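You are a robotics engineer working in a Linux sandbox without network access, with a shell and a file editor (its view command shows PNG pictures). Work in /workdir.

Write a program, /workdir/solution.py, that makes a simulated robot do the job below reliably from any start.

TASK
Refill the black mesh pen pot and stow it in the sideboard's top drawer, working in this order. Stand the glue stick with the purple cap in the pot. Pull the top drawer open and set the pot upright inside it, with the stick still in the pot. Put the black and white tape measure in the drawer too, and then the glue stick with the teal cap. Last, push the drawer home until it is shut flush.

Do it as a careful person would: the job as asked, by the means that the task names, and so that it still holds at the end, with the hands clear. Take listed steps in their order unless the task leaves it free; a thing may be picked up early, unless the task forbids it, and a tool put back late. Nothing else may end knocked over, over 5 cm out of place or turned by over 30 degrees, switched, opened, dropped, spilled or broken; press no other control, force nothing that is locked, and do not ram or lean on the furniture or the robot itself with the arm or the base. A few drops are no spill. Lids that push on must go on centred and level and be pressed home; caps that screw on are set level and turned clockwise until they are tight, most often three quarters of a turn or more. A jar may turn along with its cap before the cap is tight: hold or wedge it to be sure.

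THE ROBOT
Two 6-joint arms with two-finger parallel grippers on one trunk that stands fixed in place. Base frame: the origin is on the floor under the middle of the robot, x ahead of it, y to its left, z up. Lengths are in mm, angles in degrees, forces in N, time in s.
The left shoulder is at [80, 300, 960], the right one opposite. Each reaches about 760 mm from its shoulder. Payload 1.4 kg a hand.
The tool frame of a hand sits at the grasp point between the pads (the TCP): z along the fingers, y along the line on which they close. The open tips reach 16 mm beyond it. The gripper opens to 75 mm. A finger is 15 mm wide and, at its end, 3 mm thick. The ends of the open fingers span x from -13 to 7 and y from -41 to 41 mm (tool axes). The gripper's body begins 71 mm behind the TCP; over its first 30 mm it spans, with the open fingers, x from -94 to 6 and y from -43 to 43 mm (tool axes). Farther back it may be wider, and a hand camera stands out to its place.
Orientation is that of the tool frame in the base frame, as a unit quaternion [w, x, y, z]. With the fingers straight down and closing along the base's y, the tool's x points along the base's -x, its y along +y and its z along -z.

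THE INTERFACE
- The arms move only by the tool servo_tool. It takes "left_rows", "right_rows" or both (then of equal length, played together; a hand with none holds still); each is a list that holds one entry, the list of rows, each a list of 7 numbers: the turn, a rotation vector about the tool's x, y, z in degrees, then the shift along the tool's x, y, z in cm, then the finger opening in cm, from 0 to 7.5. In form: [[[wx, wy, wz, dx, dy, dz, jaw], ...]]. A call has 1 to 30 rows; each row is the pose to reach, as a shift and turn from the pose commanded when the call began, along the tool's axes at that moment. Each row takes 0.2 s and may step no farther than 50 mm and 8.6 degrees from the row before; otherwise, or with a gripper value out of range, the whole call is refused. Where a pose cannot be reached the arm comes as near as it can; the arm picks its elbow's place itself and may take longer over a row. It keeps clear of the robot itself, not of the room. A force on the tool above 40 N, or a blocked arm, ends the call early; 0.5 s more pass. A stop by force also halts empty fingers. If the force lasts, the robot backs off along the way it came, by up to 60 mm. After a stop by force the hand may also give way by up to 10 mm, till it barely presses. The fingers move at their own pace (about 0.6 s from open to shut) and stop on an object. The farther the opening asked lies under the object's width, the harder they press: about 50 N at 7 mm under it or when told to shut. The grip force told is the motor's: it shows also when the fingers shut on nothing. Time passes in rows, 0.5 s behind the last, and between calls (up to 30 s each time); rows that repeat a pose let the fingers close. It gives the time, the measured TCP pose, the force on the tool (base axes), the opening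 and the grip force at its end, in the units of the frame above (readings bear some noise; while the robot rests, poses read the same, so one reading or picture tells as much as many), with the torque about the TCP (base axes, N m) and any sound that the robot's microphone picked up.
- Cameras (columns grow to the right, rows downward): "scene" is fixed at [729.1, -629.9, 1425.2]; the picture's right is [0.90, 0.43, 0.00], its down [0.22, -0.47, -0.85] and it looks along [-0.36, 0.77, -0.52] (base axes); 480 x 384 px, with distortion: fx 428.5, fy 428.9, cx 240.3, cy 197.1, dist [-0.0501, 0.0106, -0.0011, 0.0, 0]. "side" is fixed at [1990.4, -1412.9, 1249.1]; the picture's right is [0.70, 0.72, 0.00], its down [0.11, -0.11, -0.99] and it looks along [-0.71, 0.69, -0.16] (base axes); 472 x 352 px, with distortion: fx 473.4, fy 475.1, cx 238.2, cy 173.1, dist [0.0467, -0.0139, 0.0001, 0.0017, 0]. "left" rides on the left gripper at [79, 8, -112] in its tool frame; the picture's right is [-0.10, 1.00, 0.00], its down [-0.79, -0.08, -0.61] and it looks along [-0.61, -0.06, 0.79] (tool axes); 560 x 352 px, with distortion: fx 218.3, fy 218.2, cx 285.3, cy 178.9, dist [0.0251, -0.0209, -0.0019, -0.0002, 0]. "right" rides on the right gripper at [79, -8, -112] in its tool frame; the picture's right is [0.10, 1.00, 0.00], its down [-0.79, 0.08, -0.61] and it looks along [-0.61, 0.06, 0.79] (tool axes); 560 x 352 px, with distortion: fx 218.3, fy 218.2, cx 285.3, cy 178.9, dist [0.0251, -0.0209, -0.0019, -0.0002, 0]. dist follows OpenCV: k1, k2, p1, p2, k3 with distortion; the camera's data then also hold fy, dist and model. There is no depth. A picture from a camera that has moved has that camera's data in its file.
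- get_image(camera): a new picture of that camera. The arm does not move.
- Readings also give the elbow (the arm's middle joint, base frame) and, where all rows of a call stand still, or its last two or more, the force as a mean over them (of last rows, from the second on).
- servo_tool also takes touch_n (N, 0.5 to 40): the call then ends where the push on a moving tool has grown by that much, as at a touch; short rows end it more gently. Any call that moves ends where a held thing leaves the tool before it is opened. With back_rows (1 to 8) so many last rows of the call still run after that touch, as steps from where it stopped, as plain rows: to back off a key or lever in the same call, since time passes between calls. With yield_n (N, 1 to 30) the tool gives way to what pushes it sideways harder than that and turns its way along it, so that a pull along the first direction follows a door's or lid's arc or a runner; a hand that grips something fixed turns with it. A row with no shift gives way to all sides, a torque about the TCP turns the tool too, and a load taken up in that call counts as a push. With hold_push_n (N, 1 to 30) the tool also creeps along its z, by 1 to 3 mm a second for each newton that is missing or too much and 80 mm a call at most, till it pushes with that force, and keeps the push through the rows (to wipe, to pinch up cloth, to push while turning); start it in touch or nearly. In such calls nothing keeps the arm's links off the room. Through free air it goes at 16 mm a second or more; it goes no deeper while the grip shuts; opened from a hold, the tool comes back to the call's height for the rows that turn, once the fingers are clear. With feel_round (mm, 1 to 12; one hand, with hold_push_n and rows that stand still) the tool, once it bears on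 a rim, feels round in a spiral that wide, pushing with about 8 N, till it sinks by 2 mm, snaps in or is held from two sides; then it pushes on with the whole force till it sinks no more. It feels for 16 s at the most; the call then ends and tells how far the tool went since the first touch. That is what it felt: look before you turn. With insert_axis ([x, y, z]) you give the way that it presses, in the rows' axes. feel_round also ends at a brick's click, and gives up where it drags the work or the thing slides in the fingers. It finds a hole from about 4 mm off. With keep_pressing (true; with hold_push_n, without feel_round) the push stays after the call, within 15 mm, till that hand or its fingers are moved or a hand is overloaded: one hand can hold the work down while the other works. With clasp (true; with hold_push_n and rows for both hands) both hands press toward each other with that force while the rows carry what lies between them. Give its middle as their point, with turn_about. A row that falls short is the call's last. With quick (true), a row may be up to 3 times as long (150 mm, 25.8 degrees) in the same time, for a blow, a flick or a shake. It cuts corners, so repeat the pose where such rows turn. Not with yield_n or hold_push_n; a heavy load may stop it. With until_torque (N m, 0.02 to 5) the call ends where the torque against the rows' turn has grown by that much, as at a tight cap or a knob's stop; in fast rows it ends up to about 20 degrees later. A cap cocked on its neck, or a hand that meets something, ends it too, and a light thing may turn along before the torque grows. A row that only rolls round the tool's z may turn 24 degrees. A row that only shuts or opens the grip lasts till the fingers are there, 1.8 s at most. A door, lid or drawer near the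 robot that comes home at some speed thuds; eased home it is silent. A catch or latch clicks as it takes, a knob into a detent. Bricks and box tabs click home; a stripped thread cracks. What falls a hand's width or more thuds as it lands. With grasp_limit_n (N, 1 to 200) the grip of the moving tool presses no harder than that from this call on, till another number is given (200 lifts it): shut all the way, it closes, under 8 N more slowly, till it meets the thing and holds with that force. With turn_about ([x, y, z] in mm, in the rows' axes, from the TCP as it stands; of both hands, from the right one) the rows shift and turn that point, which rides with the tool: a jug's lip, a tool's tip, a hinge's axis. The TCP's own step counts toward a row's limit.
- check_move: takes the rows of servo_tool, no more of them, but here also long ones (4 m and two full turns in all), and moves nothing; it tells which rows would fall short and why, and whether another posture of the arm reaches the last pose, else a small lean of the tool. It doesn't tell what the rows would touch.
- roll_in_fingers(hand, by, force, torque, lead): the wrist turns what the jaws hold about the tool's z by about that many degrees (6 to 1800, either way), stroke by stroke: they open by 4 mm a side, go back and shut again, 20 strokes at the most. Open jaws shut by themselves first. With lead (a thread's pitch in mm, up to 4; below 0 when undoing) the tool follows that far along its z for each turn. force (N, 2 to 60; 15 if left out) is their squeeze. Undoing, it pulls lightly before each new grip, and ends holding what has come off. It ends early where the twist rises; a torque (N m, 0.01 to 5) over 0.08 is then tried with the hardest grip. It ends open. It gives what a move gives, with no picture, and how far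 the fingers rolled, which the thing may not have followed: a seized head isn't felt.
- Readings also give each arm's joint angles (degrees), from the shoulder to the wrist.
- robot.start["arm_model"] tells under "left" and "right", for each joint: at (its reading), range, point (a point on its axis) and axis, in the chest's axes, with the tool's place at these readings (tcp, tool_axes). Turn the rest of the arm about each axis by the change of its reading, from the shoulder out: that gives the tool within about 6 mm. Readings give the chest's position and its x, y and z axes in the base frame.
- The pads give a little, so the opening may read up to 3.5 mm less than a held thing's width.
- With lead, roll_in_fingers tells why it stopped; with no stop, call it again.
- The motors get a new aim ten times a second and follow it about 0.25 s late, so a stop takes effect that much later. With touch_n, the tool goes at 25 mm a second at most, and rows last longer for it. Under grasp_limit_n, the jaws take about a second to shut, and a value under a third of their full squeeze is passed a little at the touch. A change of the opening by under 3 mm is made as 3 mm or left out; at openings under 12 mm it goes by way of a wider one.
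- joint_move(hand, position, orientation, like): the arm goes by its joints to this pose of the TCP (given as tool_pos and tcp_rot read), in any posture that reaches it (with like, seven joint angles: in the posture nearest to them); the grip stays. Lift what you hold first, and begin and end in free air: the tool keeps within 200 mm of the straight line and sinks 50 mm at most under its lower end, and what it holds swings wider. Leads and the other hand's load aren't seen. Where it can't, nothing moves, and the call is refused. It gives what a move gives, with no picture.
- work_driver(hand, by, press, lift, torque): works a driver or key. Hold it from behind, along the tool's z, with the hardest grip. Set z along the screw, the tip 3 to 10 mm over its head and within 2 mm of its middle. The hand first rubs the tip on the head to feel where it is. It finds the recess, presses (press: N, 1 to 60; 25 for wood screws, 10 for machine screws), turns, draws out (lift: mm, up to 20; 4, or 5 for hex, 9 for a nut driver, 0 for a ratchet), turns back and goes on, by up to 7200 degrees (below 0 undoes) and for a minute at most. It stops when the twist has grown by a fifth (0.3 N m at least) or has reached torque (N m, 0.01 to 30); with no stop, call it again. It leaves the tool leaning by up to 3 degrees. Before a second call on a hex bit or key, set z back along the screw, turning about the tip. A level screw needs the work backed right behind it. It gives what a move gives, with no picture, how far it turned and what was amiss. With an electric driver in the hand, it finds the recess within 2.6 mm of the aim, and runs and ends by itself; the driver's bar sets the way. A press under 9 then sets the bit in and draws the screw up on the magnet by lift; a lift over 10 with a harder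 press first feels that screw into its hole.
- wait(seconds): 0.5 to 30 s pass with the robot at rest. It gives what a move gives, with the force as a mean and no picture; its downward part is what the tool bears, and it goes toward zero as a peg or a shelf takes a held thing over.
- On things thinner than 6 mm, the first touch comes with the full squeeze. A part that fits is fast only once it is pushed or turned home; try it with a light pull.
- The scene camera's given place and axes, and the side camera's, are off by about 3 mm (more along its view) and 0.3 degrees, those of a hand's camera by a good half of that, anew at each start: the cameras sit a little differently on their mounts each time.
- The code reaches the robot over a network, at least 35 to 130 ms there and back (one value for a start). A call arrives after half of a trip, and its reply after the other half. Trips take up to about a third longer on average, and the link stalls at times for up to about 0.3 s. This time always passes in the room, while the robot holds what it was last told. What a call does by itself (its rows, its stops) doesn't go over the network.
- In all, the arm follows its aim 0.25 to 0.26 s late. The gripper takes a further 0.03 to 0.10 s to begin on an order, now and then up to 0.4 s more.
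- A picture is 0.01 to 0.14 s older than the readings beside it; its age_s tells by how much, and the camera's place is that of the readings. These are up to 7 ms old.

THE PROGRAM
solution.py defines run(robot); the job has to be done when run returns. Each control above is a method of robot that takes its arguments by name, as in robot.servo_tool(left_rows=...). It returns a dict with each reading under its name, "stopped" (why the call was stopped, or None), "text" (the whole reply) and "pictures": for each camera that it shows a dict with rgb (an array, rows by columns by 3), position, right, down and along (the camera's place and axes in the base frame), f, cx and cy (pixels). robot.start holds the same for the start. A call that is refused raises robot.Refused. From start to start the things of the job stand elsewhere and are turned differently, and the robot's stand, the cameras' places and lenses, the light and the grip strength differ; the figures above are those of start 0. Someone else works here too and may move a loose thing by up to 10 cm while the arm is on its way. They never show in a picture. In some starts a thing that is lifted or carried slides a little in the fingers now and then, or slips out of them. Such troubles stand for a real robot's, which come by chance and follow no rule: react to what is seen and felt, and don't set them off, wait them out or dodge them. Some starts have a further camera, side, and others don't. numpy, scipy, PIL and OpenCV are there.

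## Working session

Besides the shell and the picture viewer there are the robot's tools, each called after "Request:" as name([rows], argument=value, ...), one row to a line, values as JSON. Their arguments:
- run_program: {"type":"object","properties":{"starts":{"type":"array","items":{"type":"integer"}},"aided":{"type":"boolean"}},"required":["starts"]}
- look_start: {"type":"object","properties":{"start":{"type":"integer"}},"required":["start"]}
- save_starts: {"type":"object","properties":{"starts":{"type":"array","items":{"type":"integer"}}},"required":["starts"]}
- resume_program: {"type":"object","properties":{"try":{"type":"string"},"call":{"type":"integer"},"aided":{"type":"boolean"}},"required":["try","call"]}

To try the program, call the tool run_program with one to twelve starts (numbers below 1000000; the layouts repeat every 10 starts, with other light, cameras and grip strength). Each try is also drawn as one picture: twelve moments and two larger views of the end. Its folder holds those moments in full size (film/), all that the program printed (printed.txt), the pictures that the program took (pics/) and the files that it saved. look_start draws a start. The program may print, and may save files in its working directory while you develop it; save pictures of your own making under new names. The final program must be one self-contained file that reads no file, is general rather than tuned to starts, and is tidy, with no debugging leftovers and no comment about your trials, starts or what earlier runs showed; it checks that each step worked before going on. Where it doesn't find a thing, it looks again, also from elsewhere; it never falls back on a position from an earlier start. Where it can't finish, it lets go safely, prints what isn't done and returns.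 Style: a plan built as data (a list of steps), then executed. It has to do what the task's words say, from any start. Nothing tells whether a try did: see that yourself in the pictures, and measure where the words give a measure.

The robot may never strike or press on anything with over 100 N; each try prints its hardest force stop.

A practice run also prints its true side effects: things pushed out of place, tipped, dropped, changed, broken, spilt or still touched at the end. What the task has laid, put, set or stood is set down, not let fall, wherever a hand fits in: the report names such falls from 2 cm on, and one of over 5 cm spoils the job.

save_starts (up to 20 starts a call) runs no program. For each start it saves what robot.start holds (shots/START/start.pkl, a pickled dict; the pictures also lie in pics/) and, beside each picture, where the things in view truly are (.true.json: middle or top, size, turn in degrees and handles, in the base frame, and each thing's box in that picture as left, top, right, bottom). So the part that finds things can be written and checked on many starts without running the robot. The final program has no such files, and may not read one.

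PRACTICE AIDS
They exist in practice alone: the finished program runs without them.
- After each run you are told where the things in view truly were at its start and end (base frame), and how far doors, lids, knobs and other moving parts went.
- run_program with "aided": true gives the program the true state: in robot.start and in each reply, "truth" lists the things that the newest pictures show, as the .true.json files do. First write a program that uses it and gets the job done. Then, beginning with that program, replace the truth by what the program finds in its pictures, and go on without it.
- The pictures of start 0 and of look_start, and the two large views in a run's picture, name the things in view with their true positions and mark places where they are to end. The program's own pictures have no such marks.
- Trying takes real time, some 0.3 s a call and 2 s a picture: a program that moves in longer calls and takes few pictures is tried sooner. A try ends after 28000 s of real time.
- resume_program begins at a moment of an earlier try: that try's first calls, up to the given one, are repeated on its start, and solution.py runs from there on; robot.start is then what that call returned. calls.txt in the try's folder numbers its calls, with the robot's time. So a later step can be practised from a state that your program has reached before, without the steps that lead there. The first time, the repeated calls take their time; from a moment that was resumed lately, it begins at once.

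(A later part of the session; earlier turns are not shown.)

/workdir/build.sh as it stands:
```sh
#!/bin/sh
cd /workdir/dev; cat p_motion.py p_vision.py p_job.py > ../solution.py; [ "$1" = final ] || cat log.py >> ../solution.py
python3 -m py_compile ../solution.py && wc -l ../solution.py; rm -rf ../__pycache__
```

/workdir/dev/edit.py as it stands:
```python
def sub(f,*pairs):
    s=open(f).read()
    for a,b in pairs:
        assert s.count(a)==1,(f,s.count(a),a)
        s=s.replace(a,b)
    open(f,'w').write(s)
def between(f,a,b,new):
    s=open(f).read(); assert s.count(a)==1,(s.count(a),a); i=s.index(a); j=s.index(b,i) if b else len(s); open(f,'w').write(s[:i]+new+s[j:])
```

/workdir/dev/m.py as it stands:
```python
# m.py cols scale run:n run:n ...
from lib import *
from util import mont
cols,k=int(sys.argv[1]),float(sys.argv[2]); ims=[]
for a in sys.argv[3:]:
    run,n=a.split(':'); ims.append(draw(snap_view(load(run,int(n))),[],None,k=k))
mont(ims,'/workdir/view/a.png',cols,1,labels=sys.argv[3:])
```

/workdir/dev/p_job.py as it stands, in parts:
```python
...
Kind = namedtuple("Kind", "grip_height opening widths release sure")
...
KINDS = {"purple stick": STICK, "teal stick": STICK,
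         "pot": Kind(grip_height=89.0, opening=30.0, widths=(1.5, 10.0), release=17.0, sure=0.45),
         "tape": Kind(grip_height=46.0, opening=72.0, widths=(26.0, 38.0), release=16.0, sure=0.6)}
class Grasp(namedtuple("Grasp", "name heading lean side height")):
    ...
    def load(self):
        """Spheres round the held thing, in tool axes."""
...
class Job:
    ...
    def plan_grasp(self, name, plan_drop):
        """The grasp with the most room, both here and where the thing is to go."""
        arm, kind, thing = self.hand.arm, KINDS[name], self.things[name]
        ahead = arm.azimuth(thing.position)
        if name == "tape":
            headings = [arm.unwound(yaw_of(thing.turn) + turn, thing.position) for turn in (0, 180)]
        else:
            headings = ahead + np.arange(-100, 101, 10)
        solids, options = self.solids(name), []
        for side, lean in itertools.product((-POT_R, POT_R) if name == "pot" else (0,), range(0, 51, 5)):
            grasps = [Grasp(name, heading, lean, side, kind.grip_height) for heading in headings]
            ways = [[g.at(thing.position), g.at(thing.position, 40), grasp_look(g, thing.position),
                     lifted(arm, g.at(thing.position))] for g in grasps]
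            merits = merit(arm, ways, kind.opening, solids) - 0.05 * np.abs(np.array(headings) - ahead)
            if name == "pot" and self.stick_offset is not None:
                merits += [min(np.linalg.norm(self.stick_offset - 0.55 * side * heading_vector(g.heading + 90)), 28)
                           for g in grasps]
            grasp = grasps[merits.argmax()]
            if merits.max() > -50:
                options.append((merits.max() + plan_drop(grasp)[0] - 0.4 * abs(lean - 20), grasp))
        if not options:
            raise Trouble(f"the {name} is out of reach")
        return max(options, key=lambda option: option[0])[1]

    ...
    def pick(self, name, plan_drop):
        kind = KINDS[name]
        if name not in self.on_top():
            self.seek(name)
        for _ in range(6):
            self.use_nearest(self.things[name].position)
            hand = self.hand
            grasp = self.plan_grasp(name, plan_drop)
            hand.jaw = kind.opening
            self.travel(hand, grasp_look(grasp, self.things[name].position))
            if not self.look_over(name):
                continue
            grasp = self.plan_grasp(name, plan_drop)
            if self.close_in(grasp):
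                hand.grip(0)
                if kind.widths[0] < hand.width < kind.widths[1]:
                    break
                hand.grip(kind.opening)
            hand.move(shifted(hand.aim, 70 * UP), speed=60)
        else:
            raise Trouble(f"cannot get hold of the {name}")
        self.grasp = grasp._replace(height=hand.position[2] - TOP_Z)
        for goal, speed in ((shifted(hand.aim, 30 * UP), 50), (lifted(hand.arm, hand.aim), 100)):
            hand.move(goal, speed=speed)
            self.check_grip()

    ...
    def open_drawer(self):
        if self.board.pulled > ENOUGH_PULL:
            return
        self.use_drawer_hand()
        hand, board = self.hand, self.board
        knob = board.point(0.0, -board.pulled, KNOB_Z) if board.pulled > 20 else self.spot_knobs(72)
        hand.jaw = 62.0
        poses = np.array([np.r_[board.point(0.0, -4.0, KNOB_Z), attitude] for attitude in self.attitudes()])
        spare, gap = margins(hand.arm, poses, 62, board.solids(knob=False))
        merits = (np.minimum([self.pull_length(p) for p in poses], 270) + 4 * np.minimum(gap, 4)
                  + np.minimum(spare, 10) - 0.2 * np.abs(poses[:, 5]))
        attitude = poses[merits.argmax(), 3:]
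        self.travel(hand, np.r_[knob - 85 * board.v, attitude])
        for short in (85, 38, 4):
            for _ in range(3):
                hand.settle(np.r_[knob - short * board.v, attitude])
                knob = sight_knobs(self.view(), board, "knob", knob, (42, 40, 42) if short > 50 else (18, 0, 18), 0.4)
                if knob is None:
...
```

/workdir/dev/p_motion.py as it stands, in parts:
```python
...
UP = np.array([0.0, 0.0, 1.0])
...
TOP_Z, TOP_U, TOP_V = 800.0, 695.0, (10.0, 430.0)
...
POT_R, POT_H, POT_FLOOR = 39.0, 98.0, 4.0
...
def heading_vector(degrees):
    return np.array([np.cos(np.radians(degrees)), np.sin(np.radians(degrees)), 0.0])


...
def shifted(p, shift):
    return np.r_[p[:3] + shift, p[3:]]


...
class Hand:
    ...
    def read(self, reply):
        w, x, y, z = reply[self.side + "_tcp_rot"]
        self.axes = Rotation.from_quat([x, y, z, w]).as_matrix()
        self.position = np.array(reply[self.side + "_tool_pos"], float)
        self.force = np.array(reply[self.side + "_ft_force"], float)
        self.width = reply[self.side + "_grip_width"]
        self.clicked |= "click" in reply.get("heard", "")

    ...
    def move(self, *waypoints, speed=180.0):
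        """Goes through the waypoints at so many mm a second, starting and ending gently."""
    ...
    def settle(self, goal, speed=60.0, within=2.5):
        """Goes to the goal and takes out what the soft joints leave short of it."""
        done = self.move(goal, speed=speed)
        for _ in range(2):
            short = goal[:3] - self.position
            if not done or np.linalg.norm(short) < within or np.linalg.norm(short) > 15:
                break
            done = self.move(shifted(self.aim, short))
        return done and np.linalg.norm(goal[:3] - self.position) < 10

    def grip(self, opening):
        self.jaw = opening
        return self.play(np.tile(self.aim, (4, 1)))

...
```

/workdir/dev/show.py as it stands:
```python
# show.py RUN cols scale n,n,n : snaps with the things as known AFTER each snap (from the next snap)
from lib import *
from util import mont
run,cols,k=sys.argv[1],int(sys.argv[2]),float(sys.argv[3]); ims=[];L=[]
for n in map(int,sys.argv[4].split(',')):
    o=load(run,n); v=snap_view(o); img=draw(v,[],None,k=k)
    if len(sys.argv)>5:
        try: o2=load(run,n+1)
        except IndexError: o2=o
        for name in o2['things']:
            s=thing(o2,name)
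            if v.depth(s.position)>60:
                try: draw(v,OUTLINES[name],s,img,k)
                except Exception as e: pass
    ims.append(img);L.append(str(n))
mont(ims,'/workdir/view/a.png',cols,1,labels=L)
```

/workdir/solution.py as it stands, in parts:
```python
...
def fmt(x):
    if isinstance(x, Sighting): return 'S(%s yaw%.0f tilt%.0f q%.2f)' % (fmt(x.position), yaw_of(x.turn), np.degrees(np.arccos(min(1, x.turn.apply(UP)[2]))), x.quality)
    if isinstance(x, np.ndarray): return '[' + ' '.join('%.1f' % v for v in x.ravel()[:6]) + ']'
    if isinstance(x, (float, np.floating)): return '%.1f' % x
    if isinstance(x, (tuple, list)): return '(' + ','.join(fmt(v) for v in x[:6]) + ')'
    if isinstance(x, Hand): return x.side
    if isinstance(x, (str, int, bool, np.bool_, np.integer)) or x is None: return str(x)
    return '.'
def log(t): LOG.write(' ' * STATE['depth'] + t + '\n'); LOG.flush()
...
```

```bash
cd /workdir; grep -a -A22 "l #78 t119" runs/013_start107/log.txt | cut -c1-170; cd dev; python3 show.py 013_start104 2 1.5 15,16,17,18 x && echo ok
```

```text
 l #78 t119 aim [538.9 417.6 1014.0 50.4 30.0 0.0] err [-2.0 -0.9 -15.2] F [0.2 0.6 -2.7] w5.1  
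> travel (left,[539.1 19.1 925.1 -34.4 30.0 0.0])
 l #79 t124 aim [539.1 19.1 925.1 -34.4 30.0 0.0] err [-2.5 5.2 -4.1] F [-7.4 3.5 -3.6] w5.1  
l #80 t127 aim [539.1 19.1 775.1 -34.4 30.0 0.0] err [-2.2 3.6 0.5] F [0.0 0.5 0.3] w5.1  
l #81 t129 aim [539.1 19.1 730.1 -34.4 30.0 0.0] err [-2.7 3.7 -1.1] F [-2.3 0.8 0.8] w5.1  
l #82 t130 aim [541.8 15.4 731.2 -34.4 30.0 0.0] err [-4.5 5.8 -4.2] F [-5.9 3.3 -0.2] w5.1  
l #83 t131 aim [543.5 13.4 734.3 -34.4 30.0 0.0] err [-2.7 5.5 -3.5] F [-9.2 5.3 1.3] w5.1  
> set_down ([517.0 -13.1 576.0])
 l #84 t133 aim [543.5 13.4 689.3 -34.4 30.0 0.0] err [-5.7 6.2 -3.7] F [-4.7 3.5 1.4] w5.1  
 l #85 t134 aim [543.5 13.4 685.3 -34.4 30.0 0.0] err [-5.8 6.4 -4.1] F [-5.5 4.2 0.0] w5.1  
 l #86 t134 aim [543.5 13.4 681.3 -34.4 30.0 0.0] err [-6.1 6.6 -4.1] F [-4.9 2.4 0.5] w5.1  
 l #87 t136 aim [543.5 13.4 677.3 -34.4 30.0 0.0] err [-5.6 6.2 -3.7] F [-4.5 2.7 0.1] w5.1  
 l #88 t136 aim [543.5 13.4 673.3 -34.4 30.0 0.0] err [-3.1 4.5 0.2] F [-1.2 0.3 0.0] w5.1  
 l #89 t137 aim [543.5 13.4 669.3 -34.4 30.0 0.0] err [-2.1 4.5 3.8] F [-7.3 4.0 3.8] w5.1  
 l #90 t138 aim [543.5 13.4 665.3 -34.4 30.0 0.0] err [-1.4 3.6 7.3] F [-6.4 4.0 5.4] w5.1  
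 l #91 t139 aim [543.5 13.4 671.3 -34.4 30.0 0.0] err [-1.3 3.4 1.8] F [-1.7 1.8 1.8] w5.1  
 l #92 t141 aim [543.5 13.4 671.3 -34.4 30.0 0.0] err [2.5 1.2 3.0] F [-2.3 0.1 1.6] w22.0  
 l #93 t143 aim [543.5 13.4 736.3 -34.4 30.0 0.0] err [-0.4 3.3 -10.1] F [1.3 0.3 -1.8] w22.0  
l #94 t146 aim [539.1 19.1 925.1 -34.4 30.0 0.0] err [1.4 1.9 -6.2] F [1.8 -1.3 -1.2] w22.0  
=== stow -> None board ([561.4 131.2 0.0],-44.7,263.7)
=== stowed (pot,(70,135))
> travel (left,[436.0 80.9 900.0 -30.2 5.0 0.0])
 l #95 t148 aim [436.0 80.9 900.0 -30.2 5.0 0.0] err [-1.3 0.3 -6.6] F [-5.1 3.9 -2.4] w74.8  
ok
```

View /workdir/view/a.png

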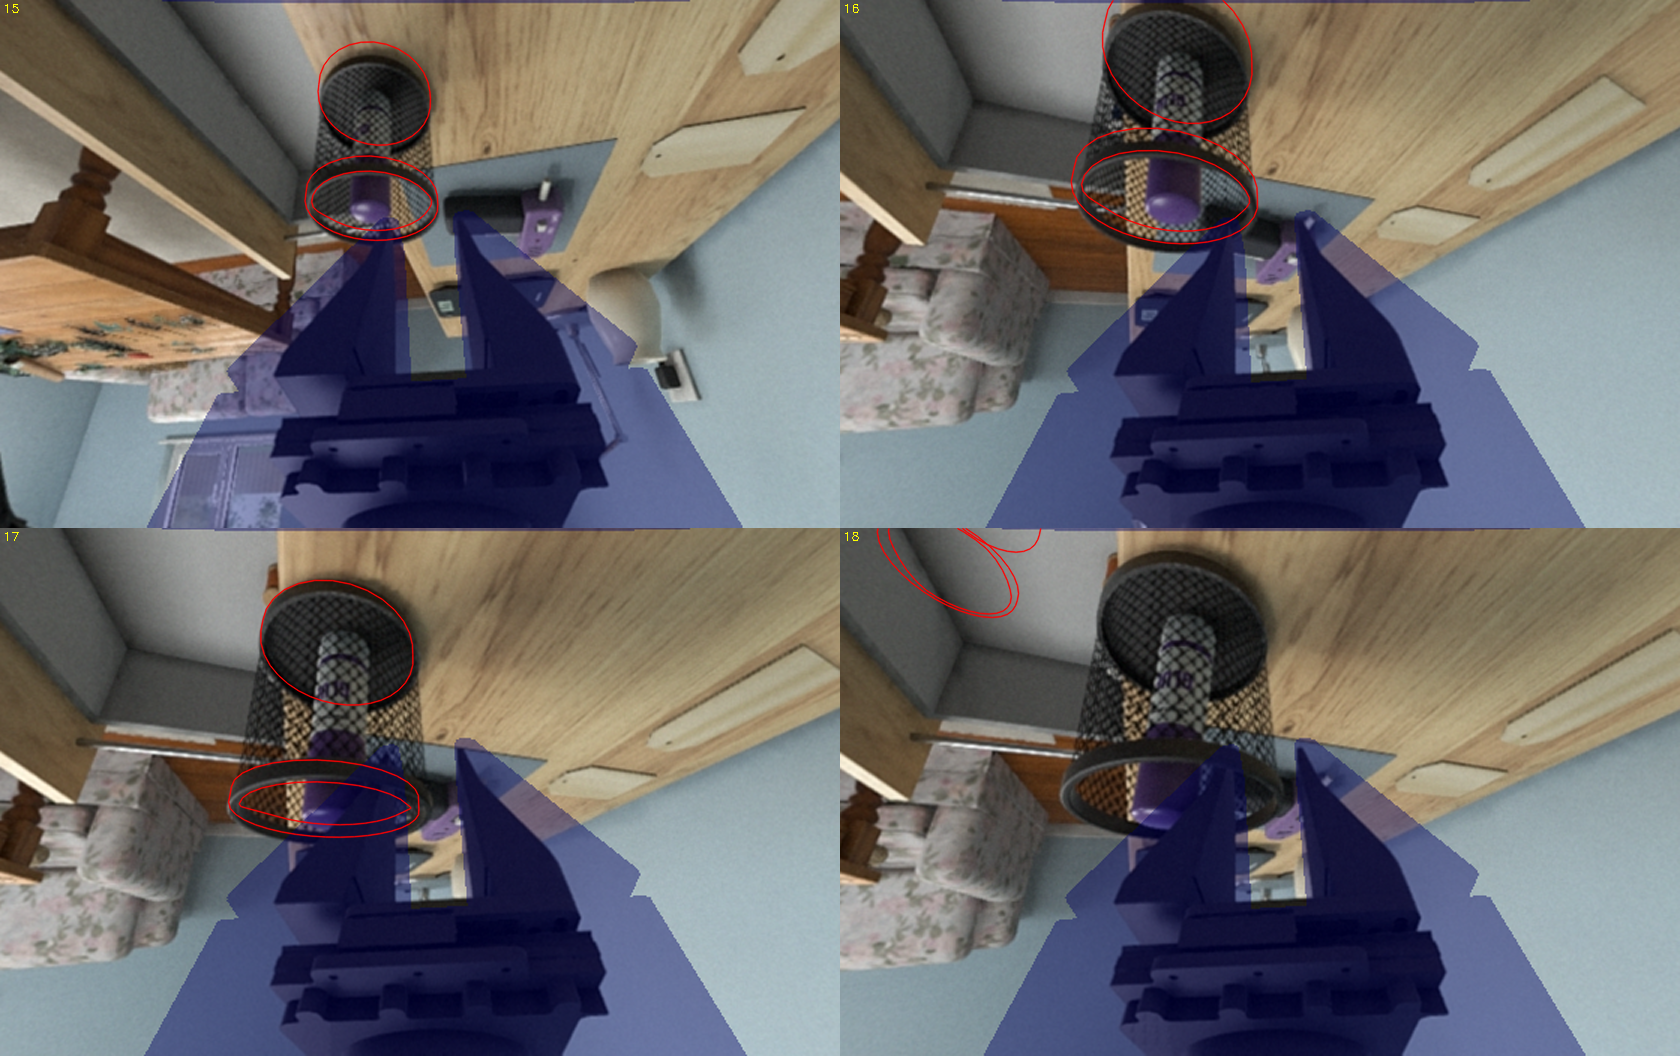

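View /workdir/runs/013_start107/film.png

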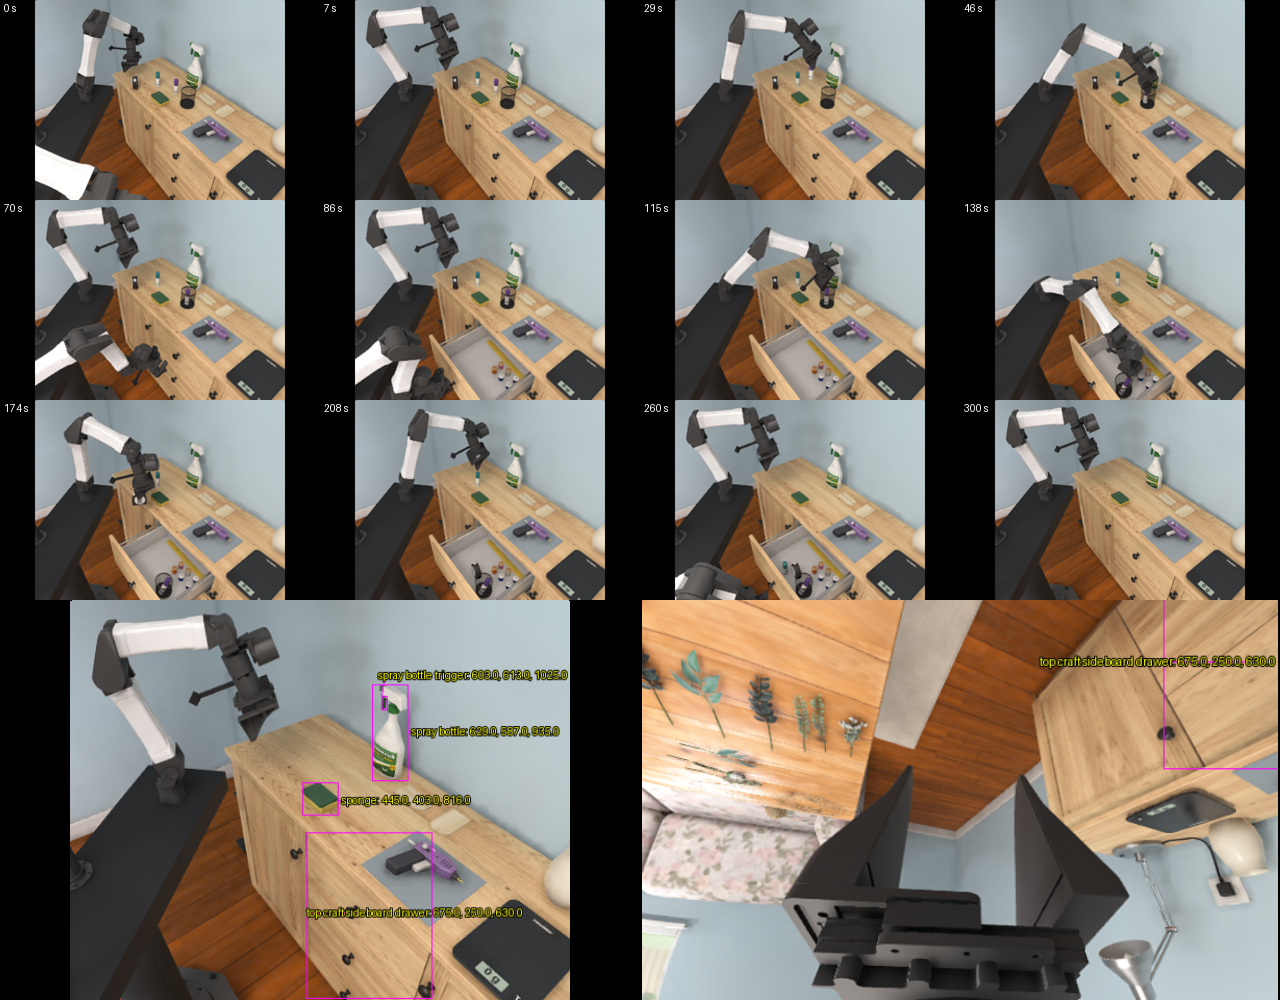

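```bash
cd /workdir; grep -a -n "pen pot\|^===\|snap\|aim" runs/010_start2/log.txt | head -30 | cut -c1-160; cat runs/010_start2/printed.txt | head; ls runs/010_start2; python3 - <<'E'
import json,glob
t=json.load(open(glob.glob('/workdir/shots/0/pics/*scene*.true.json')[0]))
for x in (t if isinstance(t,list) else t.get('things',t)): print({k:v for k,v in x.items() if k in('name','centre','size','yaw')})
E
```

```text
1:=== find_sideboard ()
2:l #1 t3 aim [270.0 390.0 1040.0 20.0 20.0 0.0] err [0.3 0.7 0.1] F [1.5 1.9 2.7] w75.1  
3:r #2 t6 aim [270.0 -390.0 1040.0 -20.0 20.0 0.0] err [0.2 0.4 -0.5] F [0.2 0.6 0.1] w75.1  
4:snap 1 scene
6:   T pen pot [485.0, 286.0, 849.0] tilt 0 z [800.0, 898.0]
9:=== find_sideboard -> None board ([491.1 141.8 0.0],-44.8,0.0)
10:=== find_things ()
11:snap 2 scene
13:   T pen pot [485.0, 286.0, 849.0] tilt 0 z [800.0, 898.0]
20: snap 3 scene
22:    T pen pot [485.0, 286.0, 849.0] tilt 0 z [800.0, 898.0]
29:=== find_things -> None board ([491.1 141.8 0.0],-44.8,0.0)
30:=== fill_pot (purple stick)
34:  l #6 t12 aim [524.3 365.1 950.0 18.5 20.0 0.0] err [-1.5 1.1 2.2] F [-5.3 0.8 -1.3] w62.1  
36:  snap 4 left
38:     T pen pot [513.0, 297.0, 849.0] tilt 0 z [800.0, 898.0]
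49:   l #8 t14 aim [553.6 360.6 928.4 27.0 20.0 0.0] err [-1.3 1.2 3.1] F [-6.3 0.2 -2.3] w62.1  
50:  l #9 t16 aim [553.6 360.6 916.4 27.0 20.0 0.0] err [0.3 1.2 8.0] F [0.7 -0.3 1.9] w62.1  
51:  l #10 t17 aim [553.3 359.5 908.3 27.0 20.0 0.0] err [-0.2 1.8 7.2] F [-0.2 1.1 0.3] w62.1  
52:  snap 5 left
54:     T pen pot [513.0, 297.0, 849.0] tilt 0 z [800.0, 898.0]
58:  l #12 t19 aim [557.1 362.6 877.1 27.0 20.0 0.0] err [1.4 0.4 8.3] F [0.0 0.3 1.4] w62.1  
59:  l #13 t20 aim [555.8 362.2 868.9 27.0 20.0 0.0] err [0.7 0.3 6.8] F [-0.1 0.6 2.7] w62.1  
60:  snap 6 left
62:     T pen pot [513.0, 297.0, 849.0] tilt 0 z [800.0, 898.0]
67: l #15 t22 aim [555.8 362.2 868.9 27.0 20.0 0.0] err [0.7 0.5 6.7] F [-1.0 -0.3 2.1] w23.5  
68: l #16 t24 aim [555.8 362.2 898.9 27.0 20.0 0.0] err [-2.7 0.3 -6.6] F [-2.6 -0.1 -2.4] w23.5  
69: l #17 t26 aim [526.0 358.5 998.9 27.0 20.0 0.0] err [-0.2 1.4 -10.8] F [-5.4 -0.5 -5.7] w23.5  
71: l #18 t30 aim [442.0 205.6 1007.1 -2.9 20.0 0.0] err [-5.5 2.7 1.4] F [-3.4 1.1 -2.5] w23.5  
73: snap 7 left
push the drawer shut: the check failed
push the drawer shut: the check failed
push the drawer shut: the check failed
push the drawer shut: the check failed
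Not done: push the drawer shut; take the hands clear
calls.txt
film
film.png
log.txt
pics
printed.txt
snap_001_scene_x.pkl
snap_002_scene_x.pkl
snap_003_scene_x.pkl
snap_004_left_x.pkl
snap_005_left_x.pkl
snap_006_left_x.pkl
snap_007_left_x.pkl
snap_008_left_x.pkl
snap_009_left_x.pkl
snap_010_right_x.pkl
snap_011_right_x.pkl
snap_012_right_x.pkl
snap_013_right_x.pkl
snap_014_left_x.pkl
snap_015_left_x.pkl
snap_016_left_x.pkl
snap_017_left_x.pkl
snap_018_left_x.pkl
snap_019_left_x.pkl
snap_020_left_x.pkl
snap_021_left_x.pkl
snap_022_left_x.pkl
snap_023_left_x.pkl
snap_024_left_x.pkl
snap_025_left_x.pkl
snap_026_left_x.pkl
snap_027_left_x.pkl
snap_028_right_x.pkl
snap_029_right_x.pkl
snap_030_right_x.pkl
snap_031_right_x.pkl
solution.py
{'name': 'glue stick', 'centre': [565.0, 477.0, 848.0], 'size': [25.0, 24.0, 97.0], 'yaw': -44.0}
{'name': 'pen pot', 'centre': [601.0, 255.0, 849.0], 'size': [80.0, 80.0, 98.0], 'yaw': 120.0}
{'name': 'top craft sideboard drawer', 'centre': [675.0, 180.0, 630.0]}
{'name': 'tape measure', 'centre': [322.0, 447.0, 833.0], 'size': [72.0, 32.0, 67.0], 'yaw': -5.0}
{'name': 'glue stick', 'centre': [466.0, 487.0, 848.0], 'size': [25.0, 24.0, 97.0], 'yaw': 131.0}
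{'name': 'sponge', 'centre': [445.0, 332.0, 816.0]}
{'name': 'spray bottle', 'centre': [629.0, 516.0, 935.0], 'size': [111.0, 58.0, 270.0], 'yaw': -45.0}
{'name': 'hot glue stick', 'centre': [706.0, 185.0, 818.0]}
{'name': 'plywood gift tag', 'centre': [714.0, 389.0, 801.0], 'size': [110.0, 64.0, 3.0], 'yaw': -49.0}
{'name': 'spray bottle trigger', 'centre': [603.0, 542.0, 1025.0]}
{'name': 'glue gun switch', 'centre': [729.0, 159.0, 838.0]}
{'name': 'cordless glue gun', 'centre': [733.0, 101.0, 818.0], 'size': [153.0, 123.0, 32.0], 'yaw': -45.0}
{'name': 'glue gun trigger', 'centre': [722.0, 114.0, 818.0]}
{'name': 'silicone glue mat', 'centre': [728.0, 106.0, 801.0], 'size': [200.0, 220.0, 2.0], 'yaw': -135.0}
{'name': 'plywood gift tag', 'centre': [806.0, 297.0, 801.0], 'size': [110.0, 64.0, 3.0], 'yaw': -135.0}
```

```bash
cd /workdir/dev && cat > ed.py <<'E'
from edit import *
sub('p_motion.py',
("""            if not done or np.linalg.norm(short) < within or np.linalg.norm(short) > 15:
""","""            if not done or not within < np.linalg.norm(short) < 15 or np.linalg.norm(self.force) > 16:
"""))
sub('p_job.py',
("4 * np.minimum(gap, 4)","6 * np.minimum(gap, 8)"),
("""Kind(grip_height=89.0, opening=30.0, widths=(1.5, 10.0), release=17.0""","""Kind(grip_height=91.0, opening=28.0, widths=(1.5, 10.0), release=14.0"""),
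("(-POT_R, POT_R) if name","(-POT_R - 3, POT_R + 3) if name"),
("grasp._replace(height=hand.position[2] - TOP_Z)","grasp._replace(side=np.sign(grasp.side) * POT_R, height=hand.position[2] - TOP_Z)"))
E
python3 ed.py; cat > inject.py <<'E'

# ==== practice: injected troubles ====
RNG = np.random.default_rng()
DONE = set()
_check = Job.check_grip
def check_grip(self):
    g = self.grasp
    key = g and g.name
    if g and key in SLIP and key not in DONE:
        DONE.add(key); h = self.hand; height, tilt = SLIP[key]
        a = RNG.uniform(0, 2 * np.pi) if key != 'tape' else np.pi / 2 * RNG.choice([-1, 1])
        h.move(shifted(h.aim, (height - 30) * UP) + [0, 0, 0, 0, tilt * np.cos(a), tilt * np.sin(a)], speed=100)
        log('INJECT slip %s' % key); h.grip(h.width + 20)
        h.move(shifted(h.aim, 90 * UP) - [0, 0, 0, 0, tilt * np.cos(a), tilt * np.sin(a)], speed=100); h.grip(0)
    _check(self)
Job.check_grip = check_grip
_pick = Job.pick
def pick(self, name, *a):
    if name in MOVE and ('m', name) not in DONE and name in self.things:
        DONE.add(('m', name)); t = self.things[name]; d = MOVE[name] * heading_vector(RNG.uniform(0, 360))
        self.things[name] = t._replace(position=t.position + d); log('INJECT move %s %s' % (name, fmt(d)))
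    return _pick(self, name, *a)
Job.pick = pick
E
cat > ../inj.sh <<'E'
#!/bin/sh
# inj.sh "SLIP dict" "MOVE dict"
/workdir/build.sh; printf '\nSLIP = %s\nMOVE = %s\n' "$1" "$2" >> /workdir/solution.py; cat /workdir/dev/inject.py >> /workdir/solution.py
E
chmod +x ../inj.sh; ../inj.sh "{'purple stick':(70,0),'pot':(70,0),'tape':(70,0),'teal stick':(70,0)}" "{}"
```

```text
1256 ../solution.py
```

Request:
run_program(starts=[0,2,5,7], aided=true)

```text
start 0: the program ran to its end; ended at 101 s after 60 calls; force stops 0; side effects: none; picture: runs/014_start0/film.png
truly, at the start (base frame, mm): glue stick middle [565.0, 477.0, 848.0], turned -44.0 degrees; pen pot middle [601.0, 255.0, 849.0], turned 120.0 degrees; top craft sideboard drawer middle [675.0, 180.0, 630.0], slid to 0.0 (shut 0.0, open 308.0); tape measure middle [322.0, 447.0, 833.0], turned -5.0 degrees; glue stick middle [466.0, 487.0, 848.0], turned 131.0 degrees; sponge middle [445.0, 332.0, 816.0]; spray bottle middle [629.0, 516.0, 935.0], turned -45.0 degrees; hot glue stick middle [706.0, 185.0, 818.0], slid to 0.0 (shut 0.0, open 29.0); plywood gift tag middle [714.0, 389.0, 801.0], turned -49.0 degrees; spray bottle trigger middle [603.0, 542.0, 1025.0], turned to -0.0 degrees (shut 0.0, open 20.0); glue gun switch middle [729.0, 159.0, 838.0], slid to 0.0 (shut 0.0, open 10.0); cordless glue gun middle [733.0, 101.0, 818.0], turned -45.0 degrees; glue gun trigger middle [722.0, 114.0, 818.0], slid to -0.0 (shut 0.0, open 10.0); silicone glue mat middle [728.0, 106.0, 801.0], turned -135.0 degrees; plywood gift tag middle [806.0, 297.0, 801.0], turned -135.0 degrees
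truly, at the end (base frame, mm): glue stick middle [516.0, 424.0, 813.0], turned -40.0 degrees; pen pot middle [601.0, 255.0, 849.0], turned 120.0 degrees; top craft sideboard drawer middle [675.0, 180.0, 630.0], slid to 0.0 (shut 0.0, open 308.0); tape measure middle [322.0, 447.0, 833.0], turned -5.0 degrees; glue stick middle [466.0, 487.0, 848.0], turned 131.0 degrees; sponge middle [445.0, 332.0, 816.0]; spray bottle trigger middle [603.0, 542.0, 1025.0], turned to -0.0 degrees (shut 0.0, open 20.0); spray bottle middle [629.0, 516.0, 935.0], turned -45.0 degrees
truly, parts that move: top craft sideboard drawer slides from 0 (shut) to 308 (open) mm: 0 at the start, 0 to 0 on the way, 0 at the end; hot glue stick slides from 0 (shut) to 29 (open) mm: 0 at the start, 0 to 0 on the way, 0 at the end; spray bottle trigger turns from 0 (shut) to 20 (open) degrees: -0 at the start, -0 to -0 on the way, -0 at the end; glue gun switch slides from 0 (shut) to 10 (open) mm: 0 at the start, 0 to 0 on the way, 0 at the end; glue gun trigger slides from 0 (shut) to 10 (open) mm: -0 at the start, -0 to -0 on the way, -0 at the end
stand the purple glue stick in the pot: the purple stick slipped out of the fingers
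stand the purple glue stick in the pot: cannot find the purple stick
stand the purple glue stick in the pot: cannot find the purple stick
stand the purple glue stick in the pot: cannot find the purple stick
Not done: stand the purple glue stick in the pot; pull the top drawer open; set the pot in the drawer; put the tape measure in the drawer; put the teal glue stick in the drawer; push the drawer shut; take the hands clear

start 2: the program ran to its end; ended at 91 s after 57 calls; force stops 0; side effects: none; picture: runs/014_start2/film.png
truly, at the start (base frame, mm): glue stick middle [554.0, 366.0, 848.0], turned 100.0 degrees; pen pot middle [485.0, 286.0, 849.0], turned -142.0 degrees; top craft sideboard drawer middle [604.0, 250.0, 630.0], slid to 0.0 (shut 0.0, open 308.0); tape measure middle [362.0, 511.0, 833.0], turned 62.0 degrees; glue stick middle [342.0, 582.0, 848.0], turned -118.0 degrees; sponge middle [375.0, 403.0, 816.0]; spray bottle trigger middle [533.0, 613.0, 1025.0], turned to -0.0 degrees (shut 0.0, open 20.0); spray bottle middle [559.0, 587.0, 935.0], turned -45.0 degrees; tip of the white bud sprig middle [383.0, -719.0, 726.0], turned to -0.0 degrees (shut 0.0, open 30.0)
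truly, at the end (base frame, mm): glue stick middle [565.0, 298.0, 812.0], turned 5.0 degrees; pen pot middle [483.0, 282.0, 849.0], turned -143.0 degrees; top craft sideboard drawer middle [604.0, 250.0, 630.0], slid to 0.0 (shut 0.0, open 308.0); tape measure middle [362.0, 511.0, 833.0], turned 62.0 degrees; glue stick middle [342.0, 582.0, 848.0], turned -118.0 degrees; sponge middle [375.0, 403.0, 816.0]; spray bottle trigger middle [533.0, 613.0, 1025.0], turned to -0.0 degrees (shut 0.0, open 20.0); spray bottle middle [559.0, 587.0, 935.0], turned -45.0 degrees
truly, parts that move: top craft sideboard drawer slides from 0 (shut) to 308 (open) mm: 0 at the start, 0 to 0 on the way, 0 at the end; spray bottle trigger turns from 0 (shut) to 20 (open) degrees: -0 at the start, -0 to -0 on the way, -0 at the end; tip of the white bud sprig turns from 0 (shut) to 30 (open) degrees: -0 at the start, -0 to -0 on the way, -0 at the end; hot glue stick slides from 0 (shut) to 29 (open) mm: 0 at the start, 0 to 0 on the way, 0 at the end; glue gun switch slides from 0 (shut) to 10 (open) mm: 0 at the start, 0 to 0 on the way, 0 at the end; glue gun trigger slides from 0 (shut) to 10 (open) mm: -0 at the start, -0 to -0 on the way, -0 at the end; craft scale tare button slides from 0 (shut) to 2 (open) mm: -0 at the start, -0 to -0 on the way, -0 at the end
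stand the purple glue stick in the pot: the purple stick slipped out of the fingers
stand the purple glue stick in the pot: cannot find the purple stick
stand the purple glue stick in the pot: cannot find the purple stick
stand the purple glue stick in the pot: cannot find the purple stick
Not done: stand the purple glue stick in the pot; pull the top drawer open; set the pot in the drawer; put the tape measure in the drawer; put the teal glue stick in the drawer; push the drawer shut; take the hands clear

start 5: the program ran to its end; ended at 93 s after 57 calls; force stops 0; side effects: none; picture: runs/014_start5/film.png
truly, at the start (base frame, mm): glue stick middle [482.0, 421.0, 848.0], turned -102.0 degrees; pen pot middle [527.0, 244.0, 849.0], turned -132.0 degrees; top craft sideboard drawer middle [639.0, 215.0, 630.0], slid to 0.0 (shut 0.0, open 308.0); tape measure middle [396.0, 527.0, 833.0], turned 91.0 degrees; glue stick middle [525.0, 371.0, 848.0], turned 1.0 degrees; sponge middle [410.0, 368.0, 816.0]; spray bottle trigger middle [568.0, 577.0, 1025.0], turned to -0.0 degrees (shut 0.0, open 20.0); spray bottle middle [594.0, 552.0, 935.0], turned -45.0 degrees
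truly, at the end (base frame, mm): glue stick middle [432.0, 384.0, 843.0], turned -62.0 degrees; pen pot middle [527.0, 244.0, 849.0], turned -132.0 degrees; top craft sideboard drawer middle [639.0, 215.0, 630.0], slid to 0.0 (shut 0.0, open 308.0); tape measure middle [396.0, 527.0, 833.0], turned 91.0 degrees; glue stick middle [525.0, 371.0, 848.0], turned 1.0 degrees; sponge middle [410.0, 368.0, 816.0]; spray bottle trigger middle [568.0, 577.0, 1025.0], turned to -0.0 degrees (shut 0.0, open 20.0); spray bottle middle [594.0, 552.0, 935.0], turned -45.0 degrees
truly, parts that move: top craft sideboard drawer slides from 0 (shut) to 308 (open) mm: 0 at the start, 0 to 0 on the way, 0 at the end; spray bottle trigger turns from 0 (shut) to 20 (open) degrees: -0 at the start, -0 to -0 on the way, -0 at the end; hot glue stick slides from 0 (shut) to 29 (open) mm: 0 at the start, 0 to 0 on the way, 0 at the end; glue gun switch slides from 0 (shut) to 10 (open) mm: 0 at the start, 0 to 0 on the way, 0 at the end; glue gun trigger slides from 0 (shut) to 10 (open) mm: -0 at the start, -0 to -0 on the way, -0 at the end
stand the purple glue stick in the pot: the purple stick slipped out of the fingers
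stand the purple glue stick in the pot: cannot find the purple stick
stand the purple glue stick in the pot: cannot find the purple stick
stand the purple glue stick in the pot: cannot find the purple stick
Not done: stand the purple glue stick in the pot; pull the top drawer open; set the pot in the drawer; put the tape measure in the drawer; put the teal glue stick in the drawer; push the drawer shut; take the hands clear

start 7: the program ran to its end; ended at 101 s after 61 calls; force stops 0; side effects: none; picture: runs/014_start7/film.png
truly, at the start (base frame, mm): glue stick middle [528.0, 493.0, 848.0], turned -143.0 degrees; pen pot middle [602.0, 397.0, 849.0], turned -37.0 degrees; top craft sideboard drawer middle [675.0, 250.0, 630.0], slid to 0.0 (shut 0.0, open 308.0); tape measure middle [274.0, 526.0, 833.0], turned -75.0 degrees; glue stick middle [411.0, 554.0, 848.0], turned 87.0 degrees; sponge middle [445.0, 403.0, 816.0]; spray bottle trigger middle [603.0, 613.0, 1025.0], turned to -0.0 degrees (shut 0.0, open 20.0); spray bottle middle [629.0, 587.0, 935.0], turned -45.0 degrees
truly, at the end (base frame, mm): glue stick middle [447.0, 496.0, 813.0], turned -93.0 degrees; pen pot middle [602.0, 397.0, 849.0], turned -37.0 degrees; top craft sideboard drawer middle [675.0, 250.0, 630.0], slid to 0.0 (shut 0.0, open 308.0); tape measure middle [274.0, 526.0, 833.0], turned -75.0 degrees; glue stick middle [411.0, 554.0, 848.0], turned 87.0 degrees; sponge middle [445.0, 403.0, 816.0]; spray bottle trigger middle [603.0, 613.0, 1025.0], turned to -0.0 degrees (shut 0.0, open 20.0); spray bottle middle [629.0, 587.0, 935.0], turned -45.0 degrees
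truly, parts that move: top craft sideboard drawer slides from 0 (shut) to 308 (open) mm: 0 at the start, 0 to 0 on the way, 0 at the end; spray bottle trigger turns from 0 (shut) to 20 (open) degrees: -0 at the start, -0 to -0 on the way, -0 at the end; hot glue stick slides from 0 (shut) to 29 (open) mm: 0 at the start, 0 to 0 on the way, 0 at the end; glue gun switch slides from 0 (shut) to 10 (open) mm: 0 at the start, 0 to 0 on the way, 0 at the end; glue gun trigger slides from 0 (shut) to 10 (open) mm: -0 at the start, -0 to -0 on the way, -0 at the end
stand the purple glue stick in the pot: the purple stick slipped out of the fingers
stand the purple glue stick in the pot: cannot find the purple stick
stand the purple glue stick in the pot: cannot find the purple stick
stand the purple glue stick in the pot: cannot find the purple stick
Not done: stand the purple glue stick in the pot; pull the top drawer open; set the pot in the drawer; put the tape measure in the drawer; put the teal glue stick in the drawer; push the drawer shut; take the hands clear
```

```bash
cd /workdir/dev; ls ../runs/014_start0 | grep snap | head -14 | tr '\n' ' '; python3 m.py 3 1.1 014_start0:7 014_start0:8 014_start0:9 014_start2:7 014_start2:8 014_start2:9 014_start5:7 014_start5:8 014_start5:9 014_start7:7 014_start7:8 014_start7:9 && echo ok
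```

```text
snap_001_scene_x.pkl snap_002_scene_x.pkl snap_003_scene_x.pkl snap_004_left_x.pkl snap_005_left_x.pkl snap_006_left_x.pkl snap_007_left_x.pkl snap_008_left_x.pkl snap_009_scene_x.pkl snap_010_left_x.pkl snap_011_left_x.pkl snap_012_left_x.pkl snap_013_left_x.pkl snap_014_left_x.pkl ok
```

View /workdir/view/a.png

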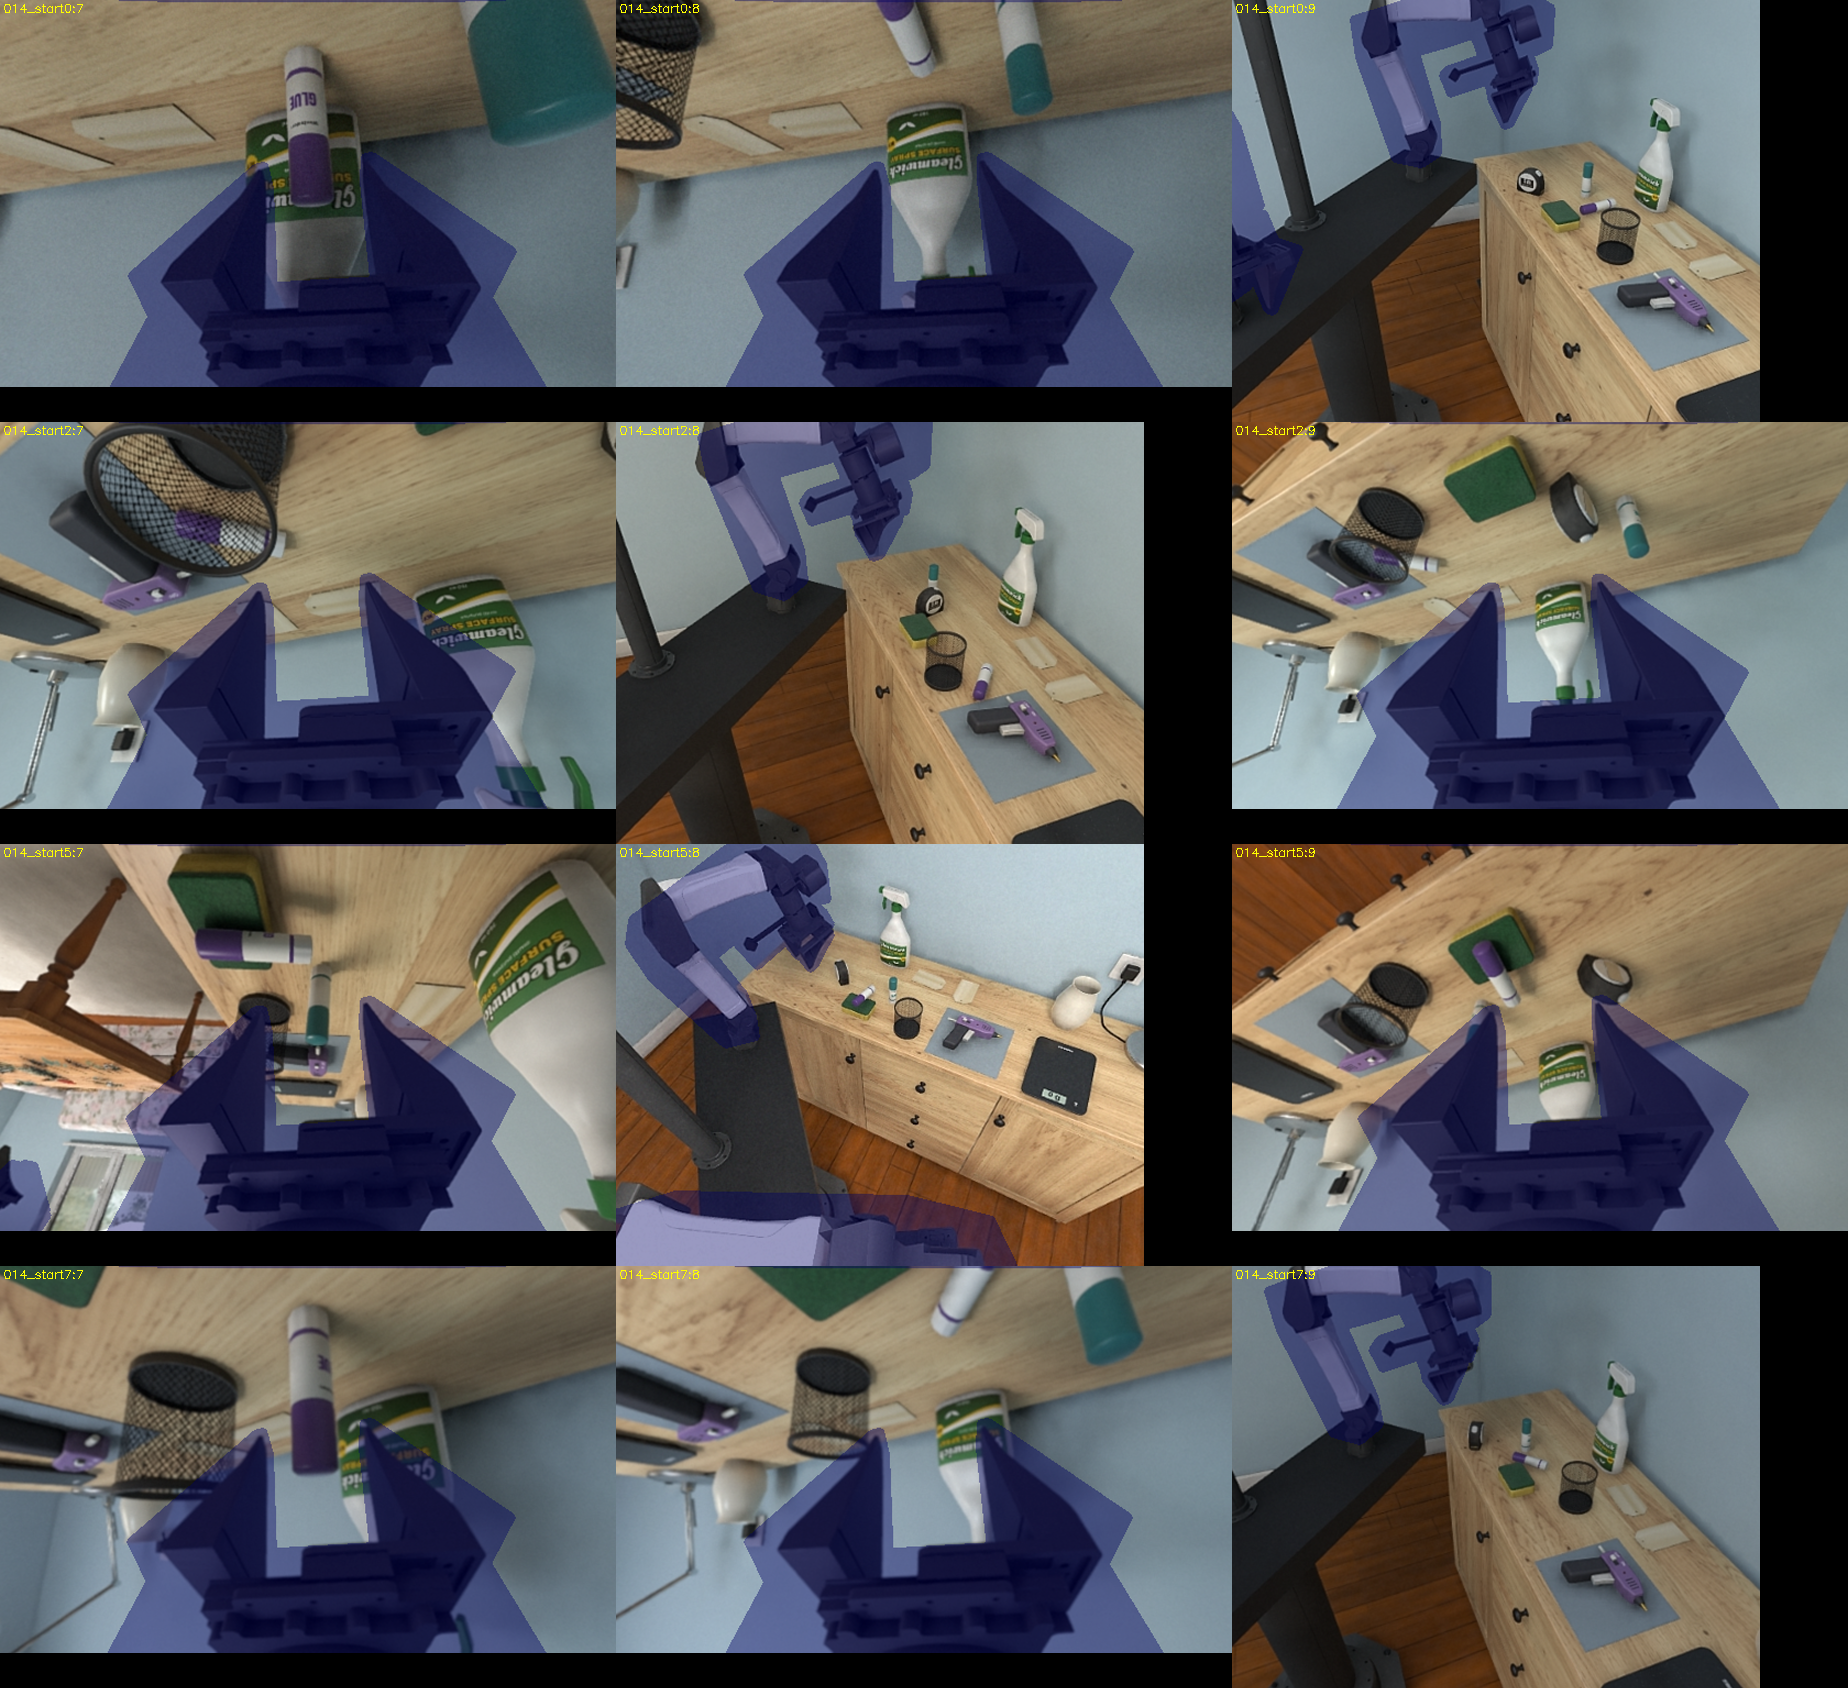

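```bash
cd /workdir/dev; cat > slides.py <<'E'
import sys,glob,pickle,re,numpy as np
for d in sorted(sum((glob.glob(f'/workdir/runs/{r}*') for r in sys.argv[1:]),[])):
    out=[]
    for f in sorted(glob.glob(d+'/snap_*left*')):
        o=pickle.load(open(f,'rb'))
        if not o['grasp']: continue
        p=o['arms']['left']['p']
        for t in o.get('truth',[]):
            if t['name']=='glue stick' and t['foot_top_z'][0]>830: out.append('%.0f/%d'%(p[2]-t['foot_top_z'][0]-o['grasp'][-1],t['tilt']))
    # touchdown heights
    t=open(d+'/log.txt',errors='replace').read(); td=[]
    picks=[float(a)+float(e) for a,e in re.findall(r'< close_in  True \n\s*l #\d+ t\d+ aim \[\S+ \S+ (\S+) .*?err \[\S+ \S+ (\S+)\]',t)]
    for k,m in enumerate(re.finditer(r'> set_down \(\[\S+ \S+ (\S+)\]\)\n((?:\s+l #.*\n)+)',t)):
        z=min(float(a)+float(e) for a,e in re.findall(r'aim \[\S+ \S+ (\S+) .*?err \[\S+ \S+ (\S+)\]',m[2]))
        if len(picks)==4: td.append('%.0f'%(z-float(m[1])-(picks[k]-800)))
    print(d.split('/')[-1],' '.join(out),'| touchdown',' '.join(td))
E
python3 slides.py 009 010 011 012 013 | column -c 200
```

```text
bash: column: command not found
Traceback (most recent call last):
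  File "/workdir/dev/slides.py", line 6, in <module>
    if not o['grasp']: continue
           ~^^^^^^^^^
KeyError: 'grasp'
```

```bash
cd /workdir/dev; sed -i "s/if not o\['grasp'\]/if not o.get('grasp')/" slides.py; python3 slides.py 010 011 012 013 | paste - -
```

```text
010_start1 -1/1 -1/1 | touchdown -4 3 0 -2	010_start2 2/1 0/1 | touchdown -2 0 -3 -0
010_start3 1/1 1/1 | touchdown -3 3 1 -1	010_start4 1/1 -0/1 | touchdown -0 0 -1 -1
010_start5 -1/2 -1/2 | touchdown -2 -1 -2 -3	011_start2 1/1 1/1 | touchdown -4 0 -2 -1
011_start5 0/4 1/4 | touchdown -1 -2 -2 -2	011_start6 -1/1 -1/1 | touchdown -2 3 -2 -5
011_start7 -0/3 -1/3 | touchdown -2 0 -3 -3	011_start8 3/2 2/2 | touchdown -1 2 21 0
011_start9 2/2 1/2 | touchdown 	012_start24 1/1 -0/1 | touchdown -1 -0 6 -1
012_start31 -0/1 -0/1 | touchdown -3 1 1 -2	012_start36 -1/2 -2/1 | touchdown -4 1 -3 -7
012_start47 -1/2 -1/2 | touchdown -1 1 -2 -3	012_start9 1/1 1/1 | touchdown -2 2 1 2
013_start100 -0/3 -0/2 | touchdown -4 4 4 1	013_start101 -1/1 -0/1 | touchdown -2 3 5 -2
013_start102 2/2 2/2 | touchdown -0 2 4 -3	013_start103 1/1 1/2 | touchdown 
013_start104 1/1 1/1 | touchdown -0 0 1 -1	013_start105 2/4 2/4 | touchdown 0 -1 -0 -2
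013_start106 -2/1 -2/1 | touchdown -5 1 -2 -3	013_start107 -1/2 -1/2 | touchdown -1 7 -2 -3
013_start108 3/2 2/2 | touchdown 1 1 1 2	013_start109 2/2 1/2 | touchdown 0 3 2 1
013_start36 -1/2 -2/1 | touchdown -3 1 -2 -6	013_start47 0/2 0/1 | touchdown -1 1 -2 -3
```

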